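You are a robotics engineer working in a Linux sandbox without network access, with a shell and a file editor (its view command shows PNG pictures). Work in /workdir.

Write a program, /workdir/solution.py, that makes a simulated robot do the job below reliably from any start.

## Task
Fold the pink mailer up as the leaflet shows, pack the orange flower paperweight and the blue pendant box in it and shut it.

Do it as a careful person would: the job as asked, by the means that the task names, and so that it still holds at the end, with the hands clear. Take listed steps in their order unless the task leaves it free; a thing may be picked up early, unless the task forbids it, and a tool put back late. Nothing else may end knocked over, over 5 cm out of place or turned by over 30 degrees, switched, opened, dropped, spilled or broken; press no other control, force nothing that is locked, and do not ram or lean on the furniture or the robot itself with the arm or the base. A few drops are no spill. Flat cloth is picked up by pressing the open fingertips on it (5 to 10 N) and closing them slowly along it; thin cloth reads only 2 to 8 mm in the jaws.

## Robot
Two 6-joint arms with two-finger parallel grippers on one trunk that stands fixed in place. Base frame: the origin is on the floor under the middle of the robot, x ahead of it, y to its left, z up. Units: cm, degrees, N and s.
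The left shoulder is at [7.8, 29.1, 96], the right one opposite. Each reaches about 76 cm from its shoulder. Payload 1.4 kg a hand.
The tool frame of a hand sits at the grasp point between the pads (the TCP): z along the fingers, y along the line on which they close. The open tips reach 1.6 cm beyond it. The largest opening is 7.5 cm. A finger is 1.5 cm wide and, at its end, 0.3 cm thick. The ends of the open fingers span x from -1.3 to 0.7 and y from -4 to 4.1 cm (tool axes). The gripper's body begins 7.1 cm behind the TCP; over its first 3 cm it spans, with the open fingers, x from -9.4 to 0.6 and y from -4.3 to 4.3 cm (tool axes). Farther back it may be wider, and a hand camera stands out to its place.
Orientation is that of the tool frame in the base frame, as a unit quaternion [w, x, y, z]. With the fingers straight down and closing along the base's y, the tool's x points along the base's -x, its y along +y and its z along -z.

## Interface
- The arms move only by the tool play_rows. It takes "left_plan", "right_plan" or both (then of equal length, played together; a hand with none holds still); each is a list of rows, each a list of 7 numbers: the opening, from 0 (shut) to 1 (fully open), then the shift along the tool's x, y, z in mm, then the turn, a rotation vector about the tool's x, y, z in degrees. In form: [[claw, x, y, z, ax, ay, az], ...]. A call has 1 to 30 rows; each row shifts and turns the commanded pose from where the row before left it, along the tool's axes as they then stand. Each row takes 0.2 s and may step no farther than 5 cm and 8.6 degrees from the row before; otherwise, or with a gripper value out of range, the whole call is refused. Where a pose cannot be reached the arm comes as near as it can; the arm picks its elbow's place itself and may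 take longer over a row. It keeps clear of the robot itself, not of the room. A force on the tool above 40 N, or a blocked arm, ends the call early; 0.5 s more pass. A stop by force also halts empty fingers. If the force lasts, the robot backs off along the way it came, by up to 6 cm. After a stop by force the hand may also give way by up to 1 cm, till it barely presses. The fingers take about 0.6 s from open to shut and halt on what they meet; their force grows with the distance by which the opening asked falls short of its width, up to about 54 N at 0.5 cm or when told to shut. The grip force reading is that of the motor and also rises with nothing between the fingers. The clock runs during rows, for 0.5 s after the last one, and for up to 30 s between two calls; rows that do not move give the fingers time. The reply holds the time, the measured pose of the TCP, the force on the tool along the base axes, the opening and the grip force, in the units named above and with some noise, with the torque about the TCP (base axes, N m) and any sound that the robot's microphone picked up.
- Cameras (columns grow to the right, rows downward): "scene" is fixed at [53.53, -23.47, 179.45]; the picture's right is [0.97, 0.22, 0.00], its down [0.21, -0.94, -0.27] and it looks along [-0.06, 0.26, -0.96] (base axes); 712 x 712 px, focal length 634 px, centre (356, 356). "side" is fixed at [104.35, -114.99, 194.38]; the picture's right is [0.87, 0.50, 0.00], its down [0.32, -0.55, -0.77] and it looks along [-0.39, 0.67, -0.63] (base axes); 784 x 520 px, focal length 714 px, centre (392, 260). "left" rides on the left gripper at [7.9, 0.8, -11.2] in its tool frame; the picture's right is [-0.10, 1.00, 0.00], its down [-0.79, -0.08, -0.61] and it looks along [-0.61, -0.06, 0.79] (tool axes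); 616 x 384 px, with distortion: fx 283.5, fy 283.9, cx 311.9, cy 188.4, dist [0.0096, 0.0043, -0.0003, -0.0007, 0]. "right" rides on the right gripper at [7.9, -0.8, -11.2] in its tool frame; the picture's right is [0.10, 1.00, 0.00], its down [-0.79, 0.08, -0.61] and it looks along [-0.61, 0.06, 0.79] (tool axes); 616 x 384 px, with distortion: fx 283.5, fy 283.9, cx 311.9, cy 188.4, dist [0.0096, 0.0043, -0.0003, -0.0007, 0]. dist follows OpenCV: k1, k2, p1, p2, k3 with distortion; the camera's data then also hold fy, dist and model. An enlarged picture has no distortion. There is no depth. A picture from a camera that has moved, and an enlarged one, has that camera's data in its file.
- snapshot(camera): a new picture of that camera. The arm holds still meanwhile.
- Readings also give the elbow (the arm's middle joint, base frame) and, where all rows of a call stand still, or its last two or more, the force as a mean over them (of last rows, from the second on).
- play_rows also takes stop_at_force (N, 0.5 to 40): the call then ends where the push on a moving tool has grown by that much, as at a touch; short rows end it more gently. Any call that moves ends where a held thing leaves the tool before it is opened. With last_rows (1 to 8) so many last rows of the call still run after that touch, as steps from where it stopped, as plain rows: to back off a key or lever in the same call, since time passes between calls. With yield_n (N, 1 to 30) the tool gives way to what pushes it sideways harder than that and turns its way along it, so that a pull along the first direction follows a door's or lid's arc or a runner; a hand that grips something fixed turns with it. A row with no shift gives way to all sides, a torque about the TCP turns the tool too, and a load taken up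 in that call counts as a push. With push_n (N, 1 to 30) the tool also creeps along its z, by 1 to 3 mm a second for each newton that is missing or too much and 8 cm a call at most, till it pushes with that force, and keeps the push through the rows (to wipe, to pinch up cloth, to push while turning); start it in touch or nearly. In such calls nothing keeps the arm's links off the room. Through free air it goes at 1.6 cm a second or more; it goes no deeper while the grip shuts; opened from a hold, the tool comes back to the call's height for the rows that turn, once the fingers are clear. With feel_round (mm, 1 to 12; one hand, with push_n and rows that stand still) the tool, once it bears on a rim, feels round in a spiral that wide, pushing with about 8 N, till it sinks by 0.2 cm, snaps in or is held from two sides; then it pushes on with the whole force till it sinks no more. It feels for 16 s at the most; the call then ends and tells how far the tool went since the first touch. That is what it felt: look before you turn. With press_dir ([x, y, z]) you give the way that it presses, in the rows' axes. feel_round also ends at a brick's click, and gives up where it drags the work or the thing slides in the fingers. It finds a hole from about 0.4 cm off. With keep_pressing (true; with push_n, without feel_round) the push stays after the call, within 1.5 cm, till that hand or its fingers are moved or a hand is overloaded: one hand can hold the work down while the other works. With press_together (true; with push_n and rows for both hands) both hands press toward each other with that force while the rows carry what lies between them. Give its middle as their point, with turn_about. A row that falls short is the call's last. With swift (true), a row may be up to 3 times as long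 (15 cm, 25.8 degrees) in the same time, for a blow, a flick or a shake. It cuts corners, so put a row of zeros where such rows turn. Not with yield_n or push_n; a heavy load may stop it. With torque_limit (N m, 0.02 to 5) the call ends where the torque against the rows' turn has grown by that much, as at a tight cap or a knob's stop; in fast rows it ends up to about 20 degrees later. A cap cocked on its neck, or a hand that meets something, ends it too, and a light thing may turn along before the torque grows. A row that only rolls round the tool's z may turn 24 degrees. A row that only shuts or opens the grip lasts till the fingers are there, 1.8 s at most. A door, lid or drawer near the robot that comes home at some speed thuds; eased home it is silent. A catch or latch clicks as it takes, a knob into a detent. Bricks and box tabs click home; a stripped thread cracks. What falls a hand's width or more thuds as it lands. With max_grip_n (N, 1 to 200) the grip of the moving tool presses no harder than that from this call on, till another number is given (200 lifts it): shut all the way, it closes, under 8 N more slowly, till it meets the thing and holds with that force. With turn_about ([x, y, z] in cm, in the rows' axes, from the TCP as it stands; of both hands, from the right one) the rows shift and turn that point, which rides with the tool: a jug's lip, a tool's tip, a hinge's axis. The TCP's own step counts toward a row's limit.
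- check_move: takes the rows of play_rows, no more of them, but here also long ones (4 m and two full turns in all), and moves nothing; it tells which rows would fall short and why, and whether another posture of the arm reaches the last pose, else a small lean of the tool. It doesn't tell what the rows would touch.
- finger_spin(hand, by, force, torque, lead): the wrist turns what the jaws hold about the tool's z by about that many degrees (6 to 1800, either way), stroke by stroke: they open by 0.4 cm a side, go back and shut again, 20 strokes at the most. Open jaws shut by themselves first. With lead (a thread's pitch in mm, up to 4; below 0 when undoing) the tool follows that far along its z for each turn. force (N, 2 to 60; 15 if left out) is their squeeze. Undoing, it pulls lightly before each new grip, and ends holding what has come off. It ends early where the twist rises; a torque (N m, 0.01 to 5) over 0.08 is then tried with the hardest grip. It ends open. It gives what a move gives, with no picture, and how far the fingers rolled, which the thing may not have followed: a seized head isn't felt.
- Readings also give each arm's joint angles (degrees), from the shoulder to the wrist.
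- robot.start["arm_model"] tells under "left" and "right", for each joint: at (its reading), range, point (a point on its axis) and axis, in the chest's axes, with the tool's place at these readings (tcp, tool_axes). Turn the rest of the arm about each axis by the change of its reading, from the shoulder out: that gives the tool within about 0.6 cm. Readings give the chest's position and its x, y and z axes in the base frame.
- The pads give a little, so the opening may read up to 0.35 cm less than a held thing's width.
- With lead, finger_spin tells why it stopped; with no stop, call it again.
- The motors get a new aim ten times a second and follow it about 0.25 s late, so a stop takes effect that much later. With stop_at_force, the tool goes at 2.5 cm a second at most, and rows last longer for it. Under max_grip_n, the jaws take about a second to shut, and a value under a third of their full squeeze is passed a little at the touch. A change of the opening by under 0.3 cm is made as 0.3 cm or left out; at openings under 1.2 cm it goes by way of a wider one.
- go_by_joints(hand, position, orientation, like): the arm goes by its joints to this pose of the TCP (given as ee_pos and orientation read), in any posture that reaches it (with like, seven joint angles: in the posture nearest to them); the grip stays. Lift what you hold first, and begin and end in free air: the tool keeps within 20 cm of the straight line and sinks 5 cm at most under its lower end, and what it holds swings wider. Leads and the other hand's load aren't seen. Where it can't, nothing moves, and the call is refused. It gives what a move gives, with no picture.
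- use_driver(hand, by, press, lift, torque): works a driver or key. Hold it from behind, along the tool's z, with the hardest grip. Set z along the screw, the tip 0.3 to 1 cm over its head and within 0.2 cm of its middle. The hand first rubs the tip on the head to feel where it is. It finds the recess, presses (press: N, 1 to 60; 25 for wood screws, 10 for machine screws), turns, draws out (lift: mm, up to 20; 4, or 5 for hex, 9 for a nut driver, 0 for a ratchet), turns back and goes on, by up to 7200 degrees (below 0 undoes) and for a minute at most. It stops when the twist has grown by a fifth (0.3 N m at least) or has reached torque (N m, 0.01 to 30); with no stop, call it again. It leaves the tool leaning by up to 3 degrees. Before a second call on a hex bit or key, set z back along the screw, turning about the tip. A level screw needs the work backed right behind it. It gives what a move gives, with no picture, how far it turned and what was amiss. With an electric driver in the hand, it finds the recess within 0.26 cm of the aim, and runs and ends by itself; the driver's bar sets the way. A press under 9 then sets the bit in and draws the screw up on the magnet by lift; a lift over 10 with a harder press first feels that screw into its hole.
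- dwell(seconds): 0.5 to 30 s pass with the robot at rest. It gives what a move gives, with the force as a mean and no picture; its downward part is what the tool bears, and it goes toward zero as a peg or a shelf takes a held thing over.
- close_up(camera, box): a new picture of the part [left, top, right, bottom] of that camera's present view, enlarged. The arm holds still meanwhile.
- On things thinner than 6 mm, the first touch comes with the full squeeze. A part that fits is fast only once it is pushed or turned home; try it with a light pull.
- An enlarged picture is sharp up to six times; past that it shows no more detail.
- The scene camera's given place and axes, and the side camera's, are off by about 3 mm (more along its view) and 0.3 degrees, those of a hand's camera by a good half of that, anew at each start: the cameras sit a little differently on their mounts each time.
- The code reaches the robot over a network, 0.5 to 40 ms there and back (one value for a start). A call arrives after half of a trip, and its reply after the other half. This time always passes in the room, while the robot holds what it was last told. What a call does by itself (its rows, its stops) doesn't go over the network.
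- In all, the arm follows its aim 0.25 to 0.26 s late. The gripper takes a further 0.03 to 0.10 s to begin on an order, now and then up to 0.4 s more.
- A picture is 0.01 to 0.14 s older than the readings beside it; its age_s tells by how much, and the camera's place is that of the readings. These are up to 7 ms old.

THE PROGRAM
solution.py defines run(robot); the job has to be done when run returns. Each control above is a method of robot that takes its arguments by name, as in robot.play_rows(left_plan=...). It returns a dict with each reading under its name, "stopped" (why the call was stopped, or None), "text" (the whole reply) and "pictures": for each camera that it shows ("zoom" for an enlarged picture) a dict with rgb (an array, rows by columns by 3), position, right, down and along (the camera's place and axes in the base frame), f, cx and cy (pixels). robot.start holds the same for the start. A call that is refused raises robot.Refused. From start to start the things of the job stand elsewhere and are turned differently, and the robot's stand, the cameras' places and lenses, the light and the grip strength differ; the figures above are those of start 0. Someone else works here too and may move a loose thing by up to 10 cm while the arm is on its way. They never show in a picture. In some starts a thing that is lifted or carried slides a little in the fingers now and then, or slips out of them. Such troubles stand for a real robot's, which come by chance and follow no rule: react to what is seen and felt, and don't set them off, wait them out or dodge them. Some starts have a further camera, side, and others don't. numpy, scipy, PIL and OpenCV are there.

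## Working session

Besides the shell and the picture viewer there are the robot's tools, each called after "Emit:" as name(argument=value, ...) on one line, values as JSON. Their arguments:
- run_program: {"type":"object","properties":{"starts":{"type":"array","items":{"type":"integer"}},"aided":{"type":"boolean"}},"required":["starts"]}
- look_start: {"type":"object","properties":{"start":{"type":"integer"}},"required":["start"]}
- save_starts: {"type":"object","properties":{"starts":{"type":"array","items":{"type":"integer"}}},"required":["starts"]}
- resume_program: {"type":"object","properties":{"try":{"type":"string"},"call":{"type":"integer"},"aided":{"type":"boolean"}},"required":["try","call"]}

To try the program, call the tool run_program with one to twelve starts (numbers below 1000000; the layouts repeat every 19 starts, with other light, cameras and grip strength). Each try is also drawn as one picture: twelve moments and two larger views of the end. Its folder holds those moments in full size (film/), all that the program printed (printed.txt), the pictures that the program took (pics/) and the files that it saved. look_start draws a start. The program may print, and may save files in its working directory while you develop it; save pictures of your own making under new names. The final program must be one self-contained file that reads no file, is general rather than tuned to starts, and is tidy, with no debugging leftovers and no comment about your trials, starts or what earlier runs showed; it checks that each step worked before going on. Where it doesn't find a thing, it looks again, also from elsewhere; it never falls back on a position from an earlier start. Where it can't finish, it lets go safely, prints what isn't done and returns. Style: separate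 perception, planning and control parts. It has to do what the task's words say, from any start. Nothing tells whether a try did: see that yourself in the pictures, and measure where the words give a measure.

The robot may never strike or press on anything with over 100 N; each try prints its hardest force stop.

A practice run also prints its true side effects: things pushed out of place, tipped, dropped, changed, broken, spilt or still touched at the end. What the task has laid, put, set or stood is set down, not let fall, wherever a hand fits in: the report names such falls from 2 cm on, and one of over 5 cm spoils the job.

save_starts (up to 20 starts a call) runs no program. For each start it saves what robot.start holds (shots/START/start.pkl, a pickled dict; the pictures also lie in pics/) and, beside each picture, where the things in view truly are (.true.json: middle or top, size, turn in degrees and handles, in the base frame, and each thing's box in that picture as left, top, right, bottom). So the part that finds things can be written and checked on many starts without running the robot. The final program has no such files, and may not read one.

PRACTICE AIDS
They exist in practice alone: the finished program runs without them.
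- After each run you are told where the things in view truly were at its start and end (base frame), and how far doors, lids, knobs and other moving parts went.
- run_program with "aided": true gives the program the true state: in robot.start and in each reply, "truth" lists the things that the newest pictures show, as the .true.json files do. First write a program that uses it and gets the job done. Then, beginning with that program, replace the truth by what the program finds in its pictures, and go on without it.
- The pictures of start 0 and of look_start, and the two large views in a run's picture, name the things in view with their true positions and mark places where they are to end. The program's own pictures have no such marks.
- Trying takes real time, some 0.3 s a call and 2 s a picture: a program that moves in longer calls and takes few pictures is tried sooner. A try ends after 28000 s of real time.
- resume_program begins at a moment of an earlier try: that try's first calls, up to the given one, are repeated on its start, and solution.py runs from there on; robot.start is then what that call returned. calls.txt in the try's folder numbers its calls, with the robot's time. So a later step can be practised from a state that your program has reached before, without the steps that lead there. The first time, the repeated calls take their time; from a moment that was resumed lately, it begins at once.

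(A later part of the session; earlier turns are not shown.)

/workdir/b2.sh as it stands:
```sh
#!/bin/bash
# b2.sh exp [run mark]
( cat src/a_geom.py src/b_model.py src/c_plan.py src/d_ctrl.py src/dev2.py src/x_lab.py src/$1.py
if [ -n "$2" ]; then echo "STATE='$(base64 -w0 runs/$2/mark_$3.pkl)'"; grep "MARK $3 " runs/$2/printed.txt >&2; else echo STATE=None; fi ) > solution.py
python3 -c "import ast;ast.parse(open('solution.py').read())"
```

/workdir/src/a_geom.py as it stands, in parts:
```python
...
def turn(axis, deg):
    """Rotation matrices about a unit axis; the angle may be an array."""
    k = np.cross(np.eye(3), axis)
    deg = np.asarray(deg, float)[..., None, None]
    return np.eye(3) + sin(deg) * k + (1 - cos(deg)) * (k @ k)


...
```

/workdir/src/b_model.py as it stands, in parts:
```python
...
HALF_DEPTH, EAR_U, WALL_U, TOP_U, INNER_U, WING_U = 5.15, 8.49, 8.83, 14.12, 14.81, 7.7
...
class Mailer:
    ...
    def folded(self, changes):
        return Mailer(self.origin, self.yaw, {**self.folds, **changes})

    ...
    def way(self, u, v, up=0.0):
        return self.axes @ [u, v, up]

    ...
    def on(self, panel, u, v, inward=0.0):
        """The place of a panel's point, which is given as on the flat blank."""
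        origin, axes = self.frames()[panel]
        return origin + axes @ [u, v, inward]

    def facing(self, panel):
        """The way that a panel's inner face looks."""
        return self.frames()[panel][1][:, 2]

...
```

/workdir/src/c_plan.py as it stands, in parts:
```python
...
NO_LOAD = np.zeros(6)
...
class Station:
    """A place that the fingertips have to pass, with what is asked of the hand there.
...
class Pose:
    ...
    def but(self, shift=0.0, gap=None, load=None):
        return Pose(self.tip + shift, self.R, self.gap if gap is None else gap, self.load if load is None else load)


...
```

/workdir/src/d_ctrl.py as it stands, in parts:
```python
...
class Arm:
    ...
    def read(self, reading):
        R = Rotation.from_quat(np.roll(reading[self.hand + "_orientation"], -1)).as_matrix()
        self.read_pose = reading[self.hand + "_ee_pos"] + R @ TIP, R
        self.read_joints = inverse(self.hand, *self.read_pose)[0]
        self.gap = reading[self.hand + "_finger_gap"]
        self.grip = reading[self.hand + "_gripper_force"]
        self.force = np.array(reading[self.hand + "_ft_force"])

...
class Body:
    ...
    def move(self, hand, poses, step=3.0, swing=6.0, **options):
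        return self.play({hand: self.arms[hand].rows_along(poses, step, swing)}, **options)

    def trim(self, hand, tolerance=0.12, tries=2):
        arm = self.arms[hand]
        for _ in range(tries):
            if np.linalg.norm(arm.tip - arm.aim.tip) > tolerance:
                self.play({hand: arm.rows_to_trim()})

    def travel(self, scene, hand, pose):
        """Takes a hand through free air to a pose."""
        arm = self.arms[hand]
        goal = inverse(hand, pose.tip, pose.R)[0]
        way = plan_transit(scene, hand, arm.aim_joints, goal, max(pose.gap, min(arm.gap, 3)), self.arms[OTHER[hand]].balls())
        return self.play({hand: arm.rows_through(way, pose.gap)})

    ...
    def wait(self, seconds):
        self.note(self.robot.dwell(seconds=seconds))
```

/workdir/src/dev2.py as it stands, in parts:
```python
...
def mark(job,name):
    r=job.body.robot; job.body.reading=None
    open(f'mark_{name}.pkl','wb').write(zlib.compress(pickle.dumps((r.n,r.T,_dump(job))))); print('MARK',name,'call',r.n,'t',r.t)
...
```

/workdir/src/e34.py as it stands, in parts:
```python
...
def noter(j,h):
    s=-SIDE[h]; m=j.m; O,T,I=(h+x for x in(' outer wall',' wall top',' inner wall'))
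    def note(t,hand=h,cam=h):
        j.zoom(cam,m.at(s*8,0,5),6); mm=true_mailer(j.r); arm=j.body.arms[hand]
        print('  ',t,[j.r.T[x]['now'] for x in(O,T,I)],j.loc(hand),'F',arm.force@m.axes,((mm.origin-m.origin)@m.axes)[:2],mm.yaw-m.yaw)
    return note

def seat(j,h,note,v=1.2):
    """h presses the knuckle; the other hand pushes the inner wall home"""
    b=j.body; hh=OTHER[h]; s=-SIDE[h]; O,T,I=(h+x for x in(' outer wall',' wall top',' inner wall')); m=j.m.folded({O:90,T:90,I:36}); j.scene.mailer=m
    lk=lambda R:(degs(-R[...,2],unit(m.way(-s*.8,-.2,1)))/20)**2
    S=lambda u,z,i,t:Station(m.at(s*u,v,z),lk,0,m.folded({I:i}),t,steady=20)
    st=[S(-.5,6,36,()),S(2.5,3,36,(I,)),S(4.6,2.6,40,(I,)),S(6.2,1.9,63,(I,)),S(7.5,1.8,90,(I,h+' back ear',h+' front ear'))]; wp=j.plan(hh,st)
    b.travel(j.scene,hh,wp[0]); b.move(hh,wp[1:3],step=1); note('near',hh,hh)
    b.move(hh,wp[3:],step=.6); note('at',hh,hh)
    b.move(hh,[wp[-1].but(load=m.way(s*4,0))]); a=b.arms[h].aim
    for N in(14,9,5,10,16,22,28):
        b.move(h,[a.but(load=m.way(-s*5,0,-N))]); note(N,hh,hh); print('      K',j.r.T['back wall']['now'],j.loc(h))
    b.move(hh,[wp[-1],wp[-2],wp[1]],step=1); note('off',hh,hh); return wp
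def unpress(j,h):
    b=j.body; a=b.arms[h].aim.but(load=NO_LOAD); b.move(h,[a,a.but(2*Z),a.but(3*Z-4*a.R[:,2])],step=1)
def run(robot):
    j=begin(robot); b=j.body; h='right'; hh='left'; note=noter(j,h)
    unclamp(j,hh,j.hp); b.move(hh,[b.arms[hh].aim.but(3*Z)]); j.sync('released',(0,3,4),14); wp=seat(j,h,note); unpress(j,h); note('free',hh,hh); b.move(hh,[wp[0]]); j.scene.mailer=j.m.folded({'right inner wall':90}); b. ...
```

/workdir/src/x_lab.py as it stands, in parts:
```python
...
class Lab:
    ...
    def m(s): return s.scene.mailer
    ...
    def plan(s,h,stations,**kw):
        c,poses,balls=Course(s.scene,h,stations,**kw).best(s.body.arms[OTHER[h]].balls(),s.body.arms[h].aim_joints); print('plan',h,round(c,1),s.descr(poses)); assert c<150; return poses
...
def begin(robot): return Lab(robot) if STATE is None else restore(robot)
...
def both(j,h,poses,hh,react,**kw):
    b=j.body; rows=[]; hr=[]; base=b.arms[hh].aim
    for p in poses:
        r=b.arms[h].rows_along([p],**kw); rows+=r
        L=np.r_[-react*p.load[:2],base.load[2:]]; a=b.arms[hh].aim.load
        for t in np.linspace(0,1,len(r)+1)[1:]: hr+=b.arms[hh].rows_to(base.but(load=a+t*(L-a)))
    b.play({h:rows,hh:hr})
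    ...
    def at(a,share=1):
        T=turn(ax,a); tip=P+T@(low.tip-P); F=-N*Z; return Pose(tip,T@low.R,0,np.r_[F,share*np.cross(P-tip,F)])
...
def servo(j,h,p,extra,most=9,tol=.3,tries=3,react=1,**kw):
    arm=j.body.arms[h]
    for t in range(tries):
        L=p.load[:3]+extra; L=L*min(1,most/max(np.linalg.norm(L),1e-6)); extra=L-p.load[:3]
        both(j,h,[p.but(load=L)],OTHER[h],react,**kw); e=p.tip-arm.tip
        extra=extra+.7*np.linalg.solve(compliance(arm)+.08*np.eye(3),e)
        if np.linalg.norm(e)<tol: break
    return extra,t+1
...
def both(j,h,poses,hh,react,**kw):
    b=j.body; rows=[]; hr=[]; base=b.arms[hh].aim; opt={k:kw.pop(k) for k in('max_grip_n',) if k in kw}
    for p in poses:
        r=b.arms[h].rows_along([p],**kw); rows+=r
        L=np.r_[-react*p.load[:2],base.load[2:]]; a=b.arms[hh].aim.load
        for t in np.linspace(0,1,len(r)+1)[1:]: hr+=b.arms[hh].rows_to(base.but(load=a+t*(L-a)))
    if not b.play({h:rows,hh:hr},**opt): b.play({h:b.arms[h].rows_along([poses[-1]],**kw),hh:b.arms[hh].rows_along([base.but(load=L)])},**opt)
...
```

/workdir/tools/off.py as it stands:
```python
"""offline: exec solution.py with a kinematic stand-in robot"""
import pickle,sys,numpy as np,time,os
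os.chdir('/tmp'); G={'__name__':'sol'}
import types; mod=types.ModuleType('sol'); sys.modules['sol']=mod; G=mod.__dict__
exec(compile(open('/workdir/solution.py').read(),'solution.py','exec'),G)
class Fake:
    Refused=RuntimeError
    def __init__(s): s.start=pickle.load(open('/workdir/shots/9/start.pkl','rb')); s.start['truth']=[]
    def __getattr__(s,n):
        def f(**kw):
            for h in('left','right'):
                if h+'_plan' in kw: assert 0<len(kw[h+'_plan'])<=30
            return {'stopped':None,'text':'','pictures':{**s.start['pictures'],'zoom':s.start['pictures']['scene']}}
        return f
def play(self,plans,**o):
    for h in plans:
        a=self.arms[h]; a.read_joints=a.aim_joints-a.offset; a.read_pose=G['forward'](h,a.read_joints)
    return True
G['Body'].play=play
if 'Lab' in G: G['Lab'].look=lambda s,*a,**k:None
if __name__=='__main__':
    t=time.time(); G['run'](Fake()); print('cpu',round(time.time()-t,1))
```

```bash
cd /workdir && sed -n '220,227p;236,250p;258,267p;285,293p;331,381p;416,505p' src/x_lab.py
```

```text
def why(j,h,stations,attitudes=None,other=None):
    c=Course(j.scene,h,stations,attitudes); names=['up']*4+['fore']*7+['wrist']*4+['palm']*11+['cam']*4+['fing']*30
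    for s,(cost,q,tips,R,balls) in zip(stations,c.options):
        if other is not None: cost=cost+tightness(arm_clearance(balls,other))
        k=cost.argmin(); R=s.turned@R[k]; mm=s.mailer or j.m; D={n:d-RADII for n,d in {**mm.distances(balls[k]),'beam':BEAM.distance(balls[k])}.items()}; D['table']=balls[k][:,2]-TABLE-RADII
        D={n:np.where(FROM_TIP<(7 if n in s.touching else 2),9,d) for n,d in D.items()}; n=min(D,key=lambda n:D[n].min())
        print('   cost %.0f like %.1f spare %.0f room %.1f'%(cost[k],s.liking(R[None])[0],inverse(h,tips[k],R)[1],j.scene.clearance(balls[k],s.mailer,s.touching)),n,names[D[n].argmin()],'%.1f'%D[n].min(),j.descr([Pose(tips[k],R,0)]),'' if other is None else 'other %.1f'%arm_clearance(balls[k],other))

def sweep(j,h,stations,points,states,panel,angles,first,N=18,force=1.5,most=4,wait=10,back=None,log=(),**kw):
    b=j.body; hh=OTHER[h]; m=j.m; hp,wp=pair(j,h,stations,points,states,**kw); hold(j,hh,hp,N)
    b.travel(j.scene,h,wp[0]); b.move(h,wp[1:first],step=.8)
    f=follow(j,h,wp[first:],[m.folded({panel:a}).facing(panel) for a in angles],force=force,most=most,log=list(log),step=1.2); print('  f',round(f,1),j.r.T[panel]['now']); b.wait(wait)
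    k=min(range(len(angles)),key=lambda i:abs(angles[i]-back)); P=wp[first+k:][::-1][1:]; e=P[-1]
    both(j,h,P+[e.but(-.5*m.folded({panel:angles[k]}).facing(panel)-5*e.R[:,2])],hh,1,step=1.5); unhold(j,hh)
    j.scene.mailer=m.folded({panel:.58*angles[-1]}); b.rest(j.scene,h); b.rest(j.scene,hh); j.look(SHORT(panel))
def do_F(j,h='left',top=151,u=-2.5):
    m=j.m; p='front wall'; a0=m.folds[p]; d=m.way(0,-1)
    if a0>65:
        A=(a0+5,100,115,130,140,top); w=sweep_stations(m,p,u,-9.3,A); w=[Station(m.on(p,u,-9.3,-2)+z*Z,w[0].liking) for z in(3,0)]+w; first=2
    else:
        A=(25,45,70,90,110,125,138,top); lk=lambda R:over(-elev(R,d),-38,5)+upright(60)(R)+(R[:,:,0]@d/.4)**2; first=3
        w=[Station(lambda R,v=v,z=z:m.at(u,v)+Z*(z+tip_reach(R,Z))[:,None],lk,touching=(p,)) for v,z in((-12.5,3),(-11.8,.15),(-9.3,.15))]+sweep_stations(m,p,u,-9.3,A); w[3].liking=lk
    s=SIDE[h]; sweep(j,h,w,[m.at(s*a,v,.15) for a,v in((1,2.5),(3,2.5),(5,2.5))],[m,m.folded({p:top})],p,A,first,most=14,back=75)
def against(mm,panel,u,v,give=.5,extra=(),**kw):
    o,ax=mm.frames()[panel]; P=mm.on(panel,u,v); n=-ax[:,2]
    def off(R):
        c=BOTH_FINGERS[:,:3]@transpose(R); best=tip_reach(R,n)
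        for p in(panel,)+tuple(extra):
            o,ax=mm.frames()[p]; L=(P+c-o)@ax; b=np.maximum((L[...,:2]@PANEL_SIDES[p][:,:2].T+PANEL_SIDES[p][:,2]).max(-1),0); r=BOTH_FINGERS[:,3]
            best=np.maximum(best,np.where(b<r,np.sqrt(np.maximum(r*r-b*b,0))+L[...,2],-9).max(-1))
        return best
    lk=lambda R:((off(R)-tip_reach(R,n))/give)**2+over(-elev(R,n),-8,25)+upright(55)(R)
    return Station(lambda R:P+n*(CARD/2+off(R))[...,None],lk,mailer=mm,touching=(panel,)+tuple(extra),**kw)
def k1_stations(m,s,angles):
    w=('left' if s<0 else 'right')+' lid wing'; d=m.way(s,0); T=(w,'lid'); K='back wall'
    lk=lambda mm:lambda R:over(elev(R,mm.facing('lid')),38,5)+(degs(-R[...,2],unit(d+.8*Z))/40)**2+(R[:,:,0]@d/.5)**2
    low=lambda u,z:lambda R:m.at(s*u,15.8)+Z*(z+tip_reach(R,Z))[:,None]
    out=[Station(low(13.5,2.5),lk(m),touching=T),Station(low(13.2,.15),lk(m),touching=T,steady=20),Station(low(10,.15),lk(m),mailer=m.folded({w:80}),touching=T,steady=20),
         Station(low(6,.3),lk(m),mailer=m.folded({w:90,K:6}),touching=T,steady=20,load=-1.5*d)]
    for a in angles:
        mm=m.folded({K:a,w:90}); out.append(Station(on_face(mm.on('lid',s*5.8,15.3),-mm.facing('lid')),lk(mm),mailer=mm,touching=T))
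    return out
def press_options(j,points,states,gap=0,on=('base',)):
    lk=lambda R:upright(38)(R)+(np.abs(R[...,2,1])*gap*3)**2
    return [([Station(on_face(P+2.5*Z,Z),lk,gap,touching=on)]+[Station(on_face(P,Z),lambda R:lk(R)*.3,gap,mailer=mm,touching=on,steady=30) for mm in states],None) for P in points]
def clamp_options(j,panel,uvs,states,m=None,out=4.5,open_gap=3,on=()):
    m=m or j.m; T=(panel,)+on; A=grip_attitudes(m.facing(panel))
    return [([Station(lambda R,P=m.on(panel,*uv):P-out*R[...,2],upright(45),open_gap,touching=T),Station(m.on(panel,*uv),ANY,open_gap,touching=T,steady=30)]+[Station(m.on(panel,*uv),ANY,.3,mm,T,steady=30) for mm in states],A) for uv in uvs]
def pair2(j,h,stations,options,attitudes=None,limit=60):
    b=j.body; hh=OTHER[h]; work=Course(j.scene,h,stations,attitudes); _,_,free=work.best(); best=None
    for k,(st,A) in enumerate(options):
        holder=Course(j.scene,hh,st,A); c,hp,hb=holder.best(free[::max(1,len(free)//4)],b.arms[hh].aim_joints)
        c2,wp,wb=work.best(hb[-1],b.arms[h].aim_joints); c,hp,hb=holder.best(wb,b.arms[hh].aim_joints)
        if best is None or c+c2+k<best[0]: best=(c+c2+k,c,c2,hp,wp,hb,st,A)
    if best[0]>=limit: print(np.round(best[:3],1)); why(j,h,stations,attitudes,best[5][-1]); print('   holder'); why(j,hh,best[6],best[7]); raise Stuck('pair')
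    print('pair',h,np.round(best[:3],1),'hold',(best[3][1].tip-j.m.origin)@j.m.axes,j.descr(best[3][-1:]),'work',j.descr(best[4])); return best[3],best[4]
def clamp(j,h,P,N=3,G=25):
    b=j.body; b.travel(j.scene,h,P[0]); b.move(h,[P[1]],step=1.5); b.move(h,[P[1].but(gap=0)]*3+[P[1].but(gap=0,load=-N*Z)],max_grip_n=G)
def unclamp(j,h,P):
    b=j.body; a=b.arms[h].aim.but(load=NO_LOAD); g=P[0].gap; b.move(h,[a]+[a.but(gap=g)]*3+[a.but(-4.5*a.R[:,2],gap=g)],step=1.5,max_grip_n=200)
def ear_stations(m,ear,angles):
    s=1 if 'right' in ear else -1; sv=1 if 'back' in ear else -1
    out=[against(m.folded({ear:a}),ear,s*12.0,sv*(5.15+np.interp(a,[60,150],[2.4,1.6])),.9) for a in angles]
    f=out[0]; n=-m.folded({ear:angles[0]}).facing(ear)
    return [Station(lambda R,k=k:f.place(R)+.5*n-k*R[...,2],f.liking,mailer=m,touching=(ear,) if k==0 else (),steady=20) for k in(5,0)]+out
def do_ear(j,ear,top=152,log=()):
    m=j.m; b=j.body; h=ear.split()[0]; hh=OTHER[h]; a0=m.folds[ear]; A=list(np.linspace(a0+10,top,int((top-a0)/26)+1)); s=SIDE[h]; front='front' in ear; F='front wall'
    if front: m=m.folded({F:86}); opt=clamp_options(j,F,[(s*u,-8.2) for u in(3,5.5)],[m],m)
    else: opt=press_options(j,[m.at(s*u,v,.15) for u,v in((2,0),(4,0),(6,0))],[m])
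    hp,wp=pair2(j,h,ear_stations(m,ear,[a0]+A)[:2]+ear_stations(m,ear,A)[2:],opt)
    clamp(j,hh,hp) if front else hold(j,hh,hp,18)
    b.travel(j.scene,h,wp[0]); b.move(h,wp[1:2],step=.8)
    f=follow(j,h,wp[2:],[m.folded({ear:a}).facing(ear) for a in A],force=.7,most=3,log=list(log),step=1.2); b.wait(10)
    k=min(range(len(A)),key=lambda i:abs(A[i]-70)); P=wp[2+k:][::-1][1:]; e=P[-1]
    both(j,h,P+[e.but(-.5*m.folded({ear:A[k]}).facing(ear)-5*e.R[:,2])],hh,1,step=1.5); unclamp(j,hh,hp) if front else unhold(j,hh)
    j.scene.mailer=j.m.folded({ear:90}); b.rest(j.scene,h); b.rest(j.scene,hh); j.look(SHORT(ear))
def ear_approach(m,ear,f):
    s=1 if 'right' in ear else -1; n=-m.facing(ear); o=m.frames()[ear][1]@[s,0,0]; nn=unit(n*[1,1,0])
    return [Station(lambda R,d=d,k=k:f.place(R)+1.1*nn+d*o-k*R[...,2],f.liking,mailer=m,touching=(ear,) if d==0 else (),steady=20) for d,k in((2.5,3),(2.5,0),(0,0))]
def do_ear(j,ear,top=152,log=()):
    m=j.m; b=j.body; h=ear.split()[0]; hh=OTHER[h]; a0=m.folds[ear]; A=list(np.linspace(a0+10,top,int((top-a0)/26)+1)); s=SIDE[h]; front='front' in ear; F='front wall'
    if front: m=m.folded({F:86}); opt=clamp_options(j,F,[(s*u,-8.2) for u in(3,5.5)],[m],m)
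    else: opt=press_options(j,[m.at(s*u,v,.15) for u,v in((2,0),(4,0),(6,0))],[m])
    st=ear_stations(m,ear,[a0]+A)[2:]; hp,wp=pair2(j,h,ear_approach(m,ear,st[0])+st[1:],opt)
    clamp(j,hh,hp) if front else hold(j,hh,hp,18)
    b.travel(j.scene,h,wp[0]); b.move(h,wp[1:3],step=1)
    f=follow(j,h,wp[3:],[m.folded({ear:a}).facing(ear) for a in A],force=.7,most=3,log=list(log),step=1.2); b.wait(10)
    k=min(range(len(A)),key=lambda i:abs(A[i]-70)); P=wp[3+k:][::-1][1:]; e=P[-1]
    both(j,h,P+[e.but(-.5*m.folded({ear:A[k]}).facing(ear)-5*e.R[:,2])],hh,1,step=1.5); unclamp(j,hh,hp) if front else unhold(j,hh)
    j.scene.mailer=j.m.folded({ear:90}); b.rest(j.scene,h); b.rest(j.scene,hh); j.look(SHORT(ear))
ROLL=[ # outer, top, inner, tilt, gap (None: trailing finger on the wall), force
 (14,0,26,42,0,1.2),(32,0,32,42,0,1.3),(52,0,35,42,0,1.4),(72,0,35,40,0,1.5),(88,8,36,36,3,2),(91,25,38,32,5.6,2.5),(91,42,38,28,5.8,2.8),
 (91,52,38,26,None,3),(91,70,40,20,None,3),(91,88,44,12,None,3),(91,90,62,6,None,3),(91,90,76,2,None,3),(91,90,86,0,None,3)]
def compliance(arm):
    J=jacobian(arm.hand,arm.aim_joints)[:3]; return J@np.diag(np.degrees(1/JOINT_STIFFNESS))@J.T*np.degrees(1)/100
def servo(j,h,p,extra,most=9,tol=.3,tries=3,react=1,**kw):
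    arm=j.body.arms[h]
    for t in range(tries):
        L=p.load[:3]+extra; L=L*min(1,most/max(np.linalg.norm(L),1e-6)); extra=L-p.load[:3]
        both(j,h,[p.but(load=L)],OTHER[h],react,**kw); e=p.tip-arm.tip
        extra=extra+.7*np.linalg.solve(compliance(arm)+.08*np.eye(3),e)
        if np.linalg.norm(e)<tol: break
    return extra,t+1
ROLL=[ # outer, top, inner, tilt, gap (None: trailing finger on the wall), force, r
 (14,4,28,42,0,1.2,2.8),(34,5,30,42,0,1.3,2.6),(56,5,30,42,0,1.4,2.4),(78,5,30,40,0,1.5,2),(90,10,34,38,0,3,1.6),(91,25,36,36,3.2,4,1.5),(91,42,38,32,3.6,4.5,1.5),
 (91,56,38,28,None,4.5,1.5),(91,74,40,22,None,4.5,1.6),(91,88,44,14,None,4,1.9),(91,90,62,7,None,3.5,2.4),(91,90,76,2,None,3,2.9),(91,90,86,0,None,3,3.2)]
def roll_stations(m,side,v=0,mA=None):
    s=1 if side=='right' else -1; out=m.way(s,0); ax=np.cross(Z,out); O,T,I=(side+x for x in(' outer wall',' wall top',' inner wall')); mA=mA or m
    A=np.array([turn(ax,t)@turn(m.way(1,0),l)@np.c_[np.cross(y,-Z),y,-Z] for t in range(0,49,4) for l in range(0,45,5) for y in(out,-out)])
    yo=lambda R:R[...,1]*np.sign(R[...,1]@out)[...,None]; tilt=lambda R:np.degrees(np.arcsin(-yo(R)[...,2]))
    lk=lambda t,w=7:lambda R:((tilt(R)-t)/w)**2+(R[...,2,0]/.9)**2
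    low=lambda u,z:lambda R:m.at(s*u,v)+Z*(z+tip_reach(R,Z))[:,None]
    st=[Station(low(u,z),lk(42),mailer=mA,touching=(I,) if z<1 else (),steady=k) for u,z,k in((21.3,2.5,1),(21,.15,20),(18.4,.15,20))]
    for o,t,i,ti,g,f,r in ROLL:
        mm=(m if o>85 else mA).folded({O:o,T:t,I:i}); n=-mm.facing(I); P=mm.on(I,s*(INNER_U+r),v); load=-f*n
        if g is None: g=(WALL_U+.1-(P+.2*n-m.origin)@out)/cos(ti); load=-f*n*Z-3*out
        st.append(Station(lambda R,P=P,n=n,g=g:P+n*(CARD/2+tip_reach(R,n)*(1 if g==0 else .6))[...,None]+yo(R)*g/2,lk(ti,7 if g==0 else 4),g,mm,(O,T,I,side+' front ear',side+' back ear'),load))
    return st,A
def prop_option(j,ear,states):
    m=j.m; K='back wall'; s=1 if 'right' in ear else -1; k0=m.folds[K]; m=m.folded({ear:90}); g=lambda mm:mm.on(ear,s*11.4,7.0); T=(ear,ear.replace('back','front')); U=m.way(1,0)
    A=np.array([turn(U,l)@np.c_[np.cross(y,-Z),y,-Z] for l in range(-20,31,4) for y in(U,-U)]); up=lambda a:turn(U,a-k0)
    st=[Station(lambda R:g(m)-4.5*R[...,2],ANY,3,touching=T),Station(g(m),ANY,3,touching=T,steady=50)]
    st+=[Station(g(m.folded({K:a})),ANY,.3,m.folded({K:min(a,92)}),T,-f*Z,50,up(a)) for a,f in(((k0+75)/2,6),(75,12),(94,15))]
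    return st+[Station(g(m.folded({K:94})),ANY,.3,mm,T,-15*Z,50,up(94)) for mm in states],A
def do_roll(j,h,prop,log=True):
    b=j.body; hh=OTHER[h]; s=-SIDE[h]; K='back wall'; m=j.m.folded({K:92}) if prop else j.m; O,T,I=(h+x for x in(' outer wall',' wall top',' inner wall'))
    st,A=roll_stations(m,h,mA=m.folded({K:75}) if prop else m); states=[x.mailer for x in st[7:12:2]]
    hp,wp=pair2(j,h,st,[prop_option(j,hh+' back ear',states)] if prop else press_options(j,[m.at(-s*u,v,.15) for u,v in((3,-1),(5,-1),(5,-3))],states),A,limit=150)
    if prop:
        clamp(j,hh,hp,2,25); b.move(hh,[p.but(gap=0) for p in hp[2:4]],step=.6,swing=3); j.scene.mailer=m.folded({K:75}); j.look('propped'); j.show(hh); d=j.m.origin-m.origin; wp=[p.but(d) for p in wp]
    else: hold(j,hh,hp,18)
    b.travel(j.scene,h,wp[0]); b.move(h,wp[1:3],step=1); arm=b.arms[h]; x=np.zeros(3)
    for k,p in enumerate(wp[3:]):
        if k==5 and prop: b.move(hh,[hp[4].but(gap=0,load=b.arms[hh].aim.load[:3]-3*Z)],step=.6,swing=3)
        x,n=servo(j,h,p,x,step=1,swing=4)
        if log:
            if k%2: j.zoom(h,m.at(s*8,0,4),8)
            t=true_mailer(j.r); print('  ',ROLL[k][:3],'->',[j.r.T[x]['now'] for x in(O,T,I,K)],n,'err',(p.tip-arm.tip)@m.axes,'L',arm.aim.load[:3]@m.axes,'gap %.1f'%p.gap,arm.gap,arm.grip,((t.origin-m.origin)@m.axes)[:2],t.yaw-m.yaw)
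    p=wp[-1]; c=p.but(m.way(s,0)*((WALL_U-.35)-(p.tip-j.m.origin)@m.way(s,0)),gap=0,load=-2*m.way(s,0)-2*Z)
    both(j,h,[c]*4,hh,1); j.zoom(h,m.at(s*8,0,4),8); print('   shut',[j.r.T[x]['now'] for x in(O,T,I,K)],arm.gap,arm.grip)
    c=c.but(load=NO_LOAD); both(j,h,[c],hh,1); b.move(h,[c.but(gap=3)]*3+[c.but(-5*c.R[:,2],gap=3)],step=1.5); j.scene.mailer=j.m.folded({O:90,T:90,I:90})
    unclamp(j,hh,hp) if prop else unhold(j,hh); b.rest(j.scene,h); b.rest(j.scene,hh); j.look('roll')
def both(j,h,poses,hh,react,**kw):
    b=j.body; rows=[]; hr=[]; base=b.arms[hh].aim; opt={k:kw.pop(k) for k in('max_grip_n',) if k in kw}
    for p in poses:
        r=b.arms[h].rows_along([p],**kw); rows+=r
        L=np.r_[-react*p.load[:2],base.load[2:]]; a=b.arms[hh].aim.load
        for t in np.linspace(0,1,len(r)+1)[1:]: hr+=b.arms[hh].rows_to(base.but(load=a+t*(L-a)))
    if not b.play({h:rows,hh:hr},**opt): b.play({h:b.arms[h].rows_along([poses[-1]],**kw),hh:b.arms[hh].rows_along([base.but(load=L)])},**opt)
ROLL=[ # outer, top, inner, tilt, gap (None: trailing finger on the wall), force, r
 (12,8,36,42,0,1.2,2.8),(32,8,38,42,0,1.3,2.7),(55,8,36,42,0,1.3,2.6),(78,7,33,40,0,1.3,2.6),(90,10,40,38,3,1.8,2.6),(90,12,60,34,5,2,2.6),(90,12,78,30,5.2,2,2.6),
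 (90,12,90,28,None,2,2.6),(90,12,110,18,None,2,2.6),(90,12,130,9,None,2,2.6),(90,25,133,3,None,2.5,2.7),(90,45,126,0,None,3,2.7)]
def prop_option(j,ear,states):
    m=j.m; K='back wall'; s=1 if 'right' in ear else -1; k0=m.folds[K]; m=m.folded({ear:90}); g=lambda mm:mm.on(ear,s*11.1,7.6); T=(ear,ear.replace('back','front')); U=m.way(1,0)
    A=np.array([turn(U,l)@np.c_[np.cross(y,-Z),y,-Z] for l in range(-20,31,4) for y in(U,-U)]); up=lambda a:turn(U,a-k0)
    st=[Station(lambda R:g(m)-4.5*R[...,2],ANY,3,touching=T),Station(g(m),ANY,3,touching=T,steady=50)]
    st+=[Station(g(m.folded({K:min(a,93)})),ANY,.3,m.folded({K:min(a,92)}),T,-f*Z,50,up(a)) for a,f in(((k0+75)/2,6),(75,12),(97,15))]
    return st+[Station(g(m.folded({K:93})),ANY,.3,mm,T,-15*Z,50,up(97)) for mm in states],A
def do_roll(j,h,prop,log=True):
    b=j.body; hh=OTHER[h]; s=-SIDE[h]; K='back wall'; m=j.m.folded({K:92}) if prop else j.m; O,T,I=(h+x for x in(' outer wall',' wall top',' inner wall'))
    st,A=roll_stations(m,h,mA=m.folded({K:75}) if prop else m); states=[x.mailer for x in st[7:12:2]]
    hp,wp=pair2(j,h,st,[prop_option(j,hh+' back ear',states)] if prop else press_options(j,[m.at(-s*u,v,.15) for u,v in((3,-1),(5,-1),(5,-3))],states),A,limit=150)
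    if prop:
        clamp(j,hh,hp,2,28); b.move(hh,[p.but(gap=0) for p in hp[2:4]],step=.6,swing=3); j.scene.mailer=m.folded({K:75}); j.look('propped'); j.show(hh); d=j.m.origin-m.origin; wp=[p.but(d) for p in wp]
    else: hold(j,hh,hp,18)
    b.travel(j.scene,h,wp[0]); b.move(h,wp[1:3],step=1); arm=b.arms[h]; x=np.zeros(3)
    for k,p in enumerate(wp[3:]):
        if k==5 and prop: b.move(hh,[hp[4].but(gap=0,load=b.arms[hh].aim.load[:3]-3*Z)],step=.6,swing=3); j.sync('K up',(0,3,4),14)
        x,n=servo(j,h,p,x,step=1,swing=4,tries=2)
        if log and k>3:
            if k%2: j.zoom(h,m.at(s*8,0,4),8)
            print('  ',ROLL[k][:3],'->',[j.r.T[x]['now'] for x in(O,T,I)],n,'err',(p.tip-arm.tip)@m.axes,'L',arm.aim.load[:3]@m.axes,'gap %.1f'%p.gap,arm.gap,arm.grip)
    j.hp=hp; j.last=wp[-1]
def finish_roll(j,h,prop,G=8):
    b=j.body; hh=OTHER[h]; s=-SIDE[h]; m=j.m; p=j.last; arm=b.arms[h]; O,T,I=(h+x for x in(' outer wall',' wall top',' inner wall'))
    note=lambda t:print('   ',t,[j.r.T[x]['now'] for x in(O,T,I)],j.loc(h),arm.gap,arm.grip,arm.force@m.axes)
    c=p.but(m.way(s,0)*((WALL_U-.35)-(p.tip-m.origin)@m.way(s,0)),gap=0,load=-1*m.way(s,0)); b.move(h,[c]*5,max_grip_n=G); note('shut')
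    for N in(6,12,18,24,30):
        b.move(h,[c.but(load=-N*Z)]); note(N)
        if j.loc(h)[2]<1.4: break
    j.zoom(h,m.at(s*8,0,4),8); note('z')
    c=c.but(Z*(arm.tip-c.tip)[2],load=NO_LOAD); both(j,h,[c],hh,1); b.move(h,[c.but(gap=3)]*3+[c.but(-5*c.R[:,2],gap=3)],step=1.5,max_grip_n=200); j.scene.mailer=j.m.folded({O:90,T:90,I:90})
    unclamp(j,hh,j.hp) if prop else unhold(j,hh); b.rest(j.scene,h); b.rest(j.scene,hh); j.look('roll')
```

```bash
cd /workdir
python3 - <<'E'
s=open('src/e34.py').read()
s=s[:s.index('def seat(')]
s+='''
def unpress(j,h):
    b=j.body; a=b.arms[h].aim.but(load=NO_LOAD); b.move(h,[a,a.but(2*Z),a.but(3*Z-4*a.R[:,2])],step=1)
JAW=[ # leading u, z, gap, tilt, inward load, (O,T,I)
 (8.6,9.8,4.8,14,0,(52,55,36)),(8.3,6.9,4.8,14,1,(62,62,45)),(7.2,5.5,4.8,12,1.5,(72,66,52)),(5.9,4.5,4.6,8,2,(82,70,56)),(5.5,3.7,3.5,4,3,(90,72,60)),(6.3,2.7,2.6,0,3,(90,73,75)),(7.2,2.2,1.7,0,3,(90,73,92))]
def jaw_stations(m,side,v=0):
    s=1 if side=='right' else -1; out=m.way(s,0); ax=np.cross(Z,out); O,T,I=(side+x for x in(' outer wall',' wall top',' inner wall'))
    A=lambda t:np.array([turn(ax,t)@turn(m.way(1,0),l)@np.c_[np.cross(y,-Z),y,-Z] for l in range(0,45,3) for y in(out,-out)])
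    yo=lambda R:R[...,1]*np.sign(R[...,1]@out)[...,None]; TT=(O,T,I,side+' front ear',side+' back ear')
    return [Station(lambda R,u=u,z=z,g=g:m.at(s*u,v,z)+yo(R)*g/2,lambda R:(R[...,2,0]/.6)**2,g,m.folded(dict(zip((O,T,I),f))),TT,-L*out-Z*min(L,1.5),steady=3,attitudes=A(t)) for u,z,g,t,L,f in JAW]
def run(robot):
    j=begin(robot); b=j.body; h='right'; hh='left'; note=noter(j,h); s=1; m=j.m; O,T,I=(h+x for x in(' outer wall',' wall top',' inner wall'))
    b.wait(10); unpress(j,h); note('off'); j.scene.mailer=m.folded({O:52,T:55,I:36}); st=jaw_stations(m,h); wp=j.plan(h,st)
    b.travel(j.scene,h,wp[0]); b.trim(h); j.wp=wp; note('hover'); mark(j,'HV'); x=np.zeros(3)
    for p in wp[1:]:
        x,n=servo(j,h,p,x,step=.6,swing=4,tries=2,most=6); note((p.gap,b.arms[h].gap))
    p=wp[-1]; c=p.but(m.way(s,0)*((WALL_U-.35)-(p.tip-m.origin)@m.way(s,0)),gap=0,load=-1*m.way(s,0)-3*Z); arm=b.arms[h]
    for G in(5,10,20):
        b.move(h,[c]*4,max_grip_n=G); note(('shut',G,arm.gap,arm.grip))
    c=c.but(load=NO_LOAD); both(j,h,[c],hh,1); b.move(h,[c.but(gap=3)]*3,max_grip_n=200); note('open')
'''
open('src/e35.py','w').write(s)
E
./b2.sh e35 054_start9 PR && python3 tools/off.py
```

```text
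TEXT 324 ['']
   off [90.3, 92.0, 35.5] [10.69 -1.6   9.59] F [ 0.21 -2.61 20.9 ] [-0.  -0.1] 0.0
plan right 10.0 36@-70/x-99 36@-70/x-99 38@-74/x-99 37@-79/x-96 36@-85/x-93 36@-90/x-90 36@-90/x-90
   hover [90.3, 92.0, 35.5] [10.93 -0.    9.22] F [ 0.21 -2.61 20.9 ] [-0.  -0.1] 0.0
MARK HV call 326 t 0
   (4.8, 0.0) [90.3, 92.0, 35.5] [10.63 -0.    6.32] F [ 0.21 -2.61 20.9 ] [-0.  -0.1] 0.0
   (4.8, 0.0) [90.3, 92.0, 35.5] [ 9.55 -0.    5.  ] F [ 0.21 -2.61 20.9 ] [-0.  -0.1] 0.0
   (4.6, 0.0) [90.3, 92.0, 35.5] [8.18 0.   4.18] F [ 0.21 -2.61 20.9 ] [-0.  -0.1] 0.0
   (3.5, 0.0) [90.3, 92.0, 35.5] [ 7.25 -0.    3.58] F [ 0.21 -2.61 20.9 ] [-0.  -0.1] 0.0
   (2.6, 0.0) [90.3, 92.0, 35.5] [ 7.6 -0.   2.7] F [ 0.21 -2.61 20.9 ] [-0.  -0.1] 0.0
   (1.7, 0.0) [90.3, 92.0, 35.5] [ 8.05 -0.    2.2 ] F [ 0.21 -2.61 20.9 ] [-0.  -0.1] 0.0
   ('shut', 5, 0.0, 43.3) [90.3, 92.0, 35.5] [8.48 0.   2.2 ] F [ 0.21 -2.61 20.9 ] [-0.  -0.1] 0.0
   ('shut', 10, 0.0, 43.3) [90.3, 92.0, 35.5] [8.48 0.   2.2 ] F [ 0.21 -2.61 20.9 ] [-0.  -0.1] 0.0
   ('shut', 20, 0.0, 43.3) [90.3, 92.0, 35.5] [8.48 0.   2.2 ] F [ 0.21 -2.61 20.9 ] [-0.  -0.1] 0.0
   open [90.3, 92.0, 35.5] [8.48 0.   2.2 ] F [ 0.21 -2.61 20.9 ] [-0.  -0.1] 0.0
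cpu 0.2MARK PR call 323 t 0
```

Emit:
resume_program(try="054_start9", call=323, aided=true)

```text
start 9: the program ran to its end; ended at 648 s after 34 calls; force stops 0; side effects: pm box left front ear is still touched; pm box left back ear is still touched; pm box right side is still touched; pm box right inner is still touched; picture: runs/058_start9/film.png
truly, at the start (base frame, cm): pink mailer middle [41.8, 21.4, 74.1], turned -86.0 degrees; orange flower paperweight middle [52.8, -17.4, 76.2], turned -56.0 degrees; pink mailer inside top [42.2, 21.4, 74.3], turned -86.0 degrees; blue pendant box middle [61.5, -11.5, 76.1], turned -51.0 degrees; pink mailer front wall middle [34.1, 20.8, 74.1], turned to 0.0 degrees (shut 90.0, open 0.0); pink mailer left front ear middle [33.4, 31.5, 74.1], turned to -0.0 degrees (shut 90.0, open 0.0); pink mailer right front ear middle [35.0, 10.1, 74.1], turned to -0.0 degrees (shut 90.0, open 0.0); pink mailer left outer wall middle [41.0, 32.8, 74.1], turned to -0.0 degrees (shut 90.0, open 0.0); pink mailer right outer wall middle [42.7, 9.9, 74.1], turned to -0.0 degrees (shut 90.0, open 0.0); pink mailer left wall top middle [40.8, 35.8, 74.1], turned to -0.0 degrees (shut 90.0, open 0.0); pink mailer back wall middle [49.6, 21.9, 74.1], turned to -0.0 degrees (shut 90.0, open 0.0); pink mailer left inner wall middle [40.6, 38.7, 74.1], turned to -0.0 degrees (shut 90.0, open 0.0); pink mailer right wall top middle [42.9, 6.9, 74.1], turned to -0.0 degrees (shut 90.0, open 0.0); pink mailer left back ear middle [48.7, 32.6, 74.1], turned to 0.0 degrees (shut 90.0, open 0.0); pink mailer right back ear middle [50.3, 11.2, 74.1], turned to 0.0 degrees (shut 90.0, open 0.0); pink mailer right inner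 wall middle [43.1, 4.0, 74.1], turned to -0.0 degrees (shut 90.0, open 0.0)
truly, at the end (base frame, cm): pink mailer middle [42.1, 17.2, 74.1], turned -86.0 degrees; orange flower paperweight middle [52.8, -17.4, 76.2], turned -56.0 degrees; pink mailer inside top [42.5, 17.2, 74.3], turned -86.0 degrees; blue pendant box middle [61.5, -11.5, 76.1], turned -51.0 degrees; pink mailer right wall top middle [42.7, 8.0, 79.5], turned to 76.5 degrees (shut 90.0, open 0.0); pink mailer left back ear middle [44.4, 25.9, 76.7], turned to 88.7 degrees (shut 90.0, open 0.0); pink mailer right inner wall middle [42.5, 10.6, 78.6], turned to 44.5 degrees (shut 90.0, open 0.0); pink mailer right outer wall middle [42.7, 8.0, 76.8], turned to 82.3 degrees (shut 90.0, open 0.0); pink mailer left front ear middle [38.5, 25.7, 76.8], turned to 84.5 degrees (shut 90.0, open 0.0); pink mailer left outer wall middle [41.3, 28.6, 74.2], turned to 0.1 degrees (shut 90.0, open 0.0); pink mailer right front ear middle [39.6, 8.6, 76.8], turned to 91.4 degrees (shut 90.0, open 0.0); pink mailer right back ear middle [45.6, 8.8, 76.7], turned to 88.8 degrees (shut 90.0, open 0.0); pink mailer left wall top middle [41.1, 31.6, 74.2], turned to -0.1 degrees (shut 90.0, open 0.0); pink mailer right lid wing middle [47.9, 7.9, 84.5], turned to 0.3 degrees (shut 90.0, open 0.0); pink mailer left lid wing middle [45.8, 26.8, 84.5], turned to 27.4 degrees (shut 90.0, open 0.0); pink mailer left inner wall middle [41.0, 34.3, 75.1], turned to 22.3 degrees (shut 90.0, open 0.0)
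truly, parts that move: pink mailer front wall turns from 90 (shut) to 0 (open) degrees: 0 at the start, 0 to 87.5 on the way, 87.5 at the end; pink mailer left front ear turns from 90 (shut) to 0 (open) degrees: -0 at the start, -0 to 85.8 on the way, 84.5 at the end; pink mailer right front ear turns from 90 (shut) to 0 (open) degrees: -0 at the start, -0 to 122.1 on the way, 91.4 at the end; pink mailer left outer wall turns from 90 (shut) to 0 (open) degrees: -0 at the start, -0 to 0.1 on the way, 0.1 at the end; pink mailer right outer wall turns from 90 (shut) to 0 (open) degrees: -0 at the start, -0 to 90.5 on the way, 82.3 at the end; pink mailer left wall top turns from 90 (shut) to 0 (open) degrees: -0 at the start, -0.1 to -0 on the way, -0.1 at the end; pink mailer back wall turns from 90 (shut) to 0 (open) degrees: -0 at the start, -0 to 89.9 on the way, 89.9 at the end; pink mailer left inner wall turns from 90 (shut) to 0 (open) degrees: -0 at the start, -0 to 22.4 on the way, 22.3 at the end
   off [52.1, 54.1, 35.6] [10.5  -1.41  9.37] F [-2.99  3.21 -5.8 ] [-0.  -0.1] 0.0
plan right 10.0 36@-70/x-99 36@-70/x-99 38@-74/x-99 37@-79/x-96 36@-85/x-93 36@-90/x-90 36@-90/x-90
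   hover [52.1, 54.1, 35.6] [11.16 -0.12  9.02] F [-1.    0.13 -1.  ] [-0.  -0.1] 0.0
MARK HV call 330 t 0
   (4.8, 4.83) [51.2, 65.0, 41.9] [10.17 -0.16  6.34] F [-1.08  0.64  2.9 ] [-0.  -0.1] 0.0
   (4.8, 4.82) [53.4, 72.1, 46.7] [ 9.49 -0.19  5.42] F [ 7.96 -7.08  6.7 ] [-0.  -0.1] 0.0
   (4.6, 4.52) [60.1, 67.2, 51.0] [ 8.63 -0.1   5.47] F [ 12.62 -11.05  12.2 ] [0. 0.] 1.0
   (3.5, 3.54) [90.5, 58.8, 36.6] [6.73 0.5  5.67] F [ 8.92 -8.12 13.3 ] [0.  0.1] 2.0
   (2.6, 2.67) [90.5, 64.9, 38.7] [7.15 0.48 5.43] F [ 8.99 -8.92 14.3 ] [-0.1  0.1] 2.0
   (1.7, 1.74) [90.5, 69.5, 43.4] [7.63 0.59 5.49] F [-3.3  -2.69 14.8 ] [-0.1  0.1] 2.0
   ('shut', 5, 1.15, 3.5) [90.5, 78.6, 45.5] [7.88 0.57 5.54] F [-3.36 -1.58 12.5 ] [-0.1  0.1] 2.0
   ('shut', 10, 0.55, 13.7) [90.5, 94.6, 37.6] [8.09 0.61 5.57] F [ 0.39 -3.22 11.4 ] [-0.1  0.1] 2.0
   ('shut', 20, 0.53, 22.7) [90.5, 94.5, 37.6] [8.09 0.61 5.57] F [ 0.36 -3.92 12.3 ] [-0.1  0.1] 2.0
   open [82.3, 76.5, 44.5] [7.95 1.2  5.13] F [ 1.13 -2.14  3.8 ] [-0.1  0.1] 2.0
```

```bash
cd /workdir && python3 - <<'E'
s=open('src/e35.py').read()
a=s.index('JAW=['); b=s.index('def run(')
s=s[:a]+'''JAW=[(52,65,4.2,.9,0),(52,91,3.9,.9,0),(54,112,3.9,.8,0),(56,128,3.8,.5,.5),(72,128,3.8,0,2),(90,130,3.7,0,3),(90,148,3.5,0,3),(90,163,3.4,0,3)]
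def jaw_stations(m,side,v=0):
    s=1 if side=='right' else -1; out=m.way(s,0); ax=np.cross(Z,out); O,T,I=(side+x for x in(' outer wall',' wall top',' inner wall'))
    A=lambda t:np.array([turn(ax,t)@turn(m.way(1,0),l)@np.c_[np.cross(y,-Z),y,-Z] for l in range(0,45,3) for y in(out,-out)]); TT=(O,T,I,side+' front ear',side+' back ear'); st=[]
    for o,tau,r,c,L in JAW:
        t=min(70,.6*tau); mm=m.folded({O:o,T:t,I:tau-t}); n=mm.facing(O); P=mm.on(I,s*(INNER_U+r),v,-.3); g=(P-mm.on(O,s*11,v,-.15-c))@n
        st.append(Station(P-n*g/2,lambda R:(R[...,2,0]/.6)**2,g,mm,TT,L*n-Z*min(L,1.5),steady=3,attitudes=A(90-o)))
    return st
'''+s[b:]
s=s.replace("b.wait(10); unpress(j,h); note('off'); ","").replace("; mark(j,'HV')","")
open('src/e35.py','w').write(s)
E
./b2.sh e35 058_start9 HV && python3 tools/off.py | cut -c1-120
```

```text
plan right 16.3 47@-43/x-110 47@-43/x-110 46@-44/x-109 46@-49/x-110 40@-67/x-103 36@-90/x-90 36@-90/x-90 36@-90/x-90
   hover [52.1, 54.1, 35.6] [12.47  0.    7.3 ] F [-1.    0.13 -1.  ] [-0.  -0.1] 0.0
   (np.float64(5.517079912093813), 4.83) [52.1, 54.1, 35.6] [11.13 -0.    5.87] F [-1.    0.13 -1.  ] [-0.  -0.1] 0.0
   (np.float64(5.314484585431306), 4.83) [52.1, 54.1, 35.6] [10.02 -0.    4.69] F [-1.    0.13 -1.  ] [-0.  -0.1] 0.0
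   (np.float64(4.477527214645525), 4.83) [52.1, 54.1, 35.6] [9.43 0.   3.88] F [-1.    0.13 -1.  ] [-0.  -0.1] 0.0
   (np.float64(3.977527214645519), 4.83) [52.1, 54.1, 35.6] [8.14 0.   3.97] F [-1.    0.13 -1.  ] [-0.  -0.1] 0.0
   (np.float64(3.8255886307884586), 4.83) [52.1, 54.1, 35.6] [7.07 0.   3.53] F [-1.    0.13 -1.  ] [-0.  -0.1] 0.0
   (np.float64(2.907519762005427), 4.83) [52.1, 54.1, 35.6] [ 7.53 -0.    2.87] F [-1.    0.13 -1.  ] [-0.  -0.1] 0.0
   (np.float64(2.079343131188493), 4.83) [52.1, 54.1, 35.6] [ 7.94 -0.    2.51] F [-1.    0.13 -1.  ] [-0.  -0.1] 0.0
   ('shut', 5, 4.83, 0.0) [52.1, 54.1, 35.6] [ 8.48 -0.    2.51] F [-1.    0.13 -1.  ] [-0.  -0.1] 0.0
   ('shut', 10, 4.83, 0.0) [52.1, 54.1, 35.6] [ 8.48 -0.    2.51] F [-1.    0.13 -1.  ] [-0.  -0.1] 0.0
   ('shut', 20, 4.83, 0.0) [52.1, 54.1, 35.6] [ 8.48 -0.    2.51] F [-1.    0.13 -1.  ] [-0.  -0.1] 0.0
   open [52.1, 54.1, 35.6] [ 8.48 -0.    2.51] F [-1.    0.13 -1.  ] [-0.  -0.1] 0.0
cpu 0.2MARK HV call 330 t 0
```

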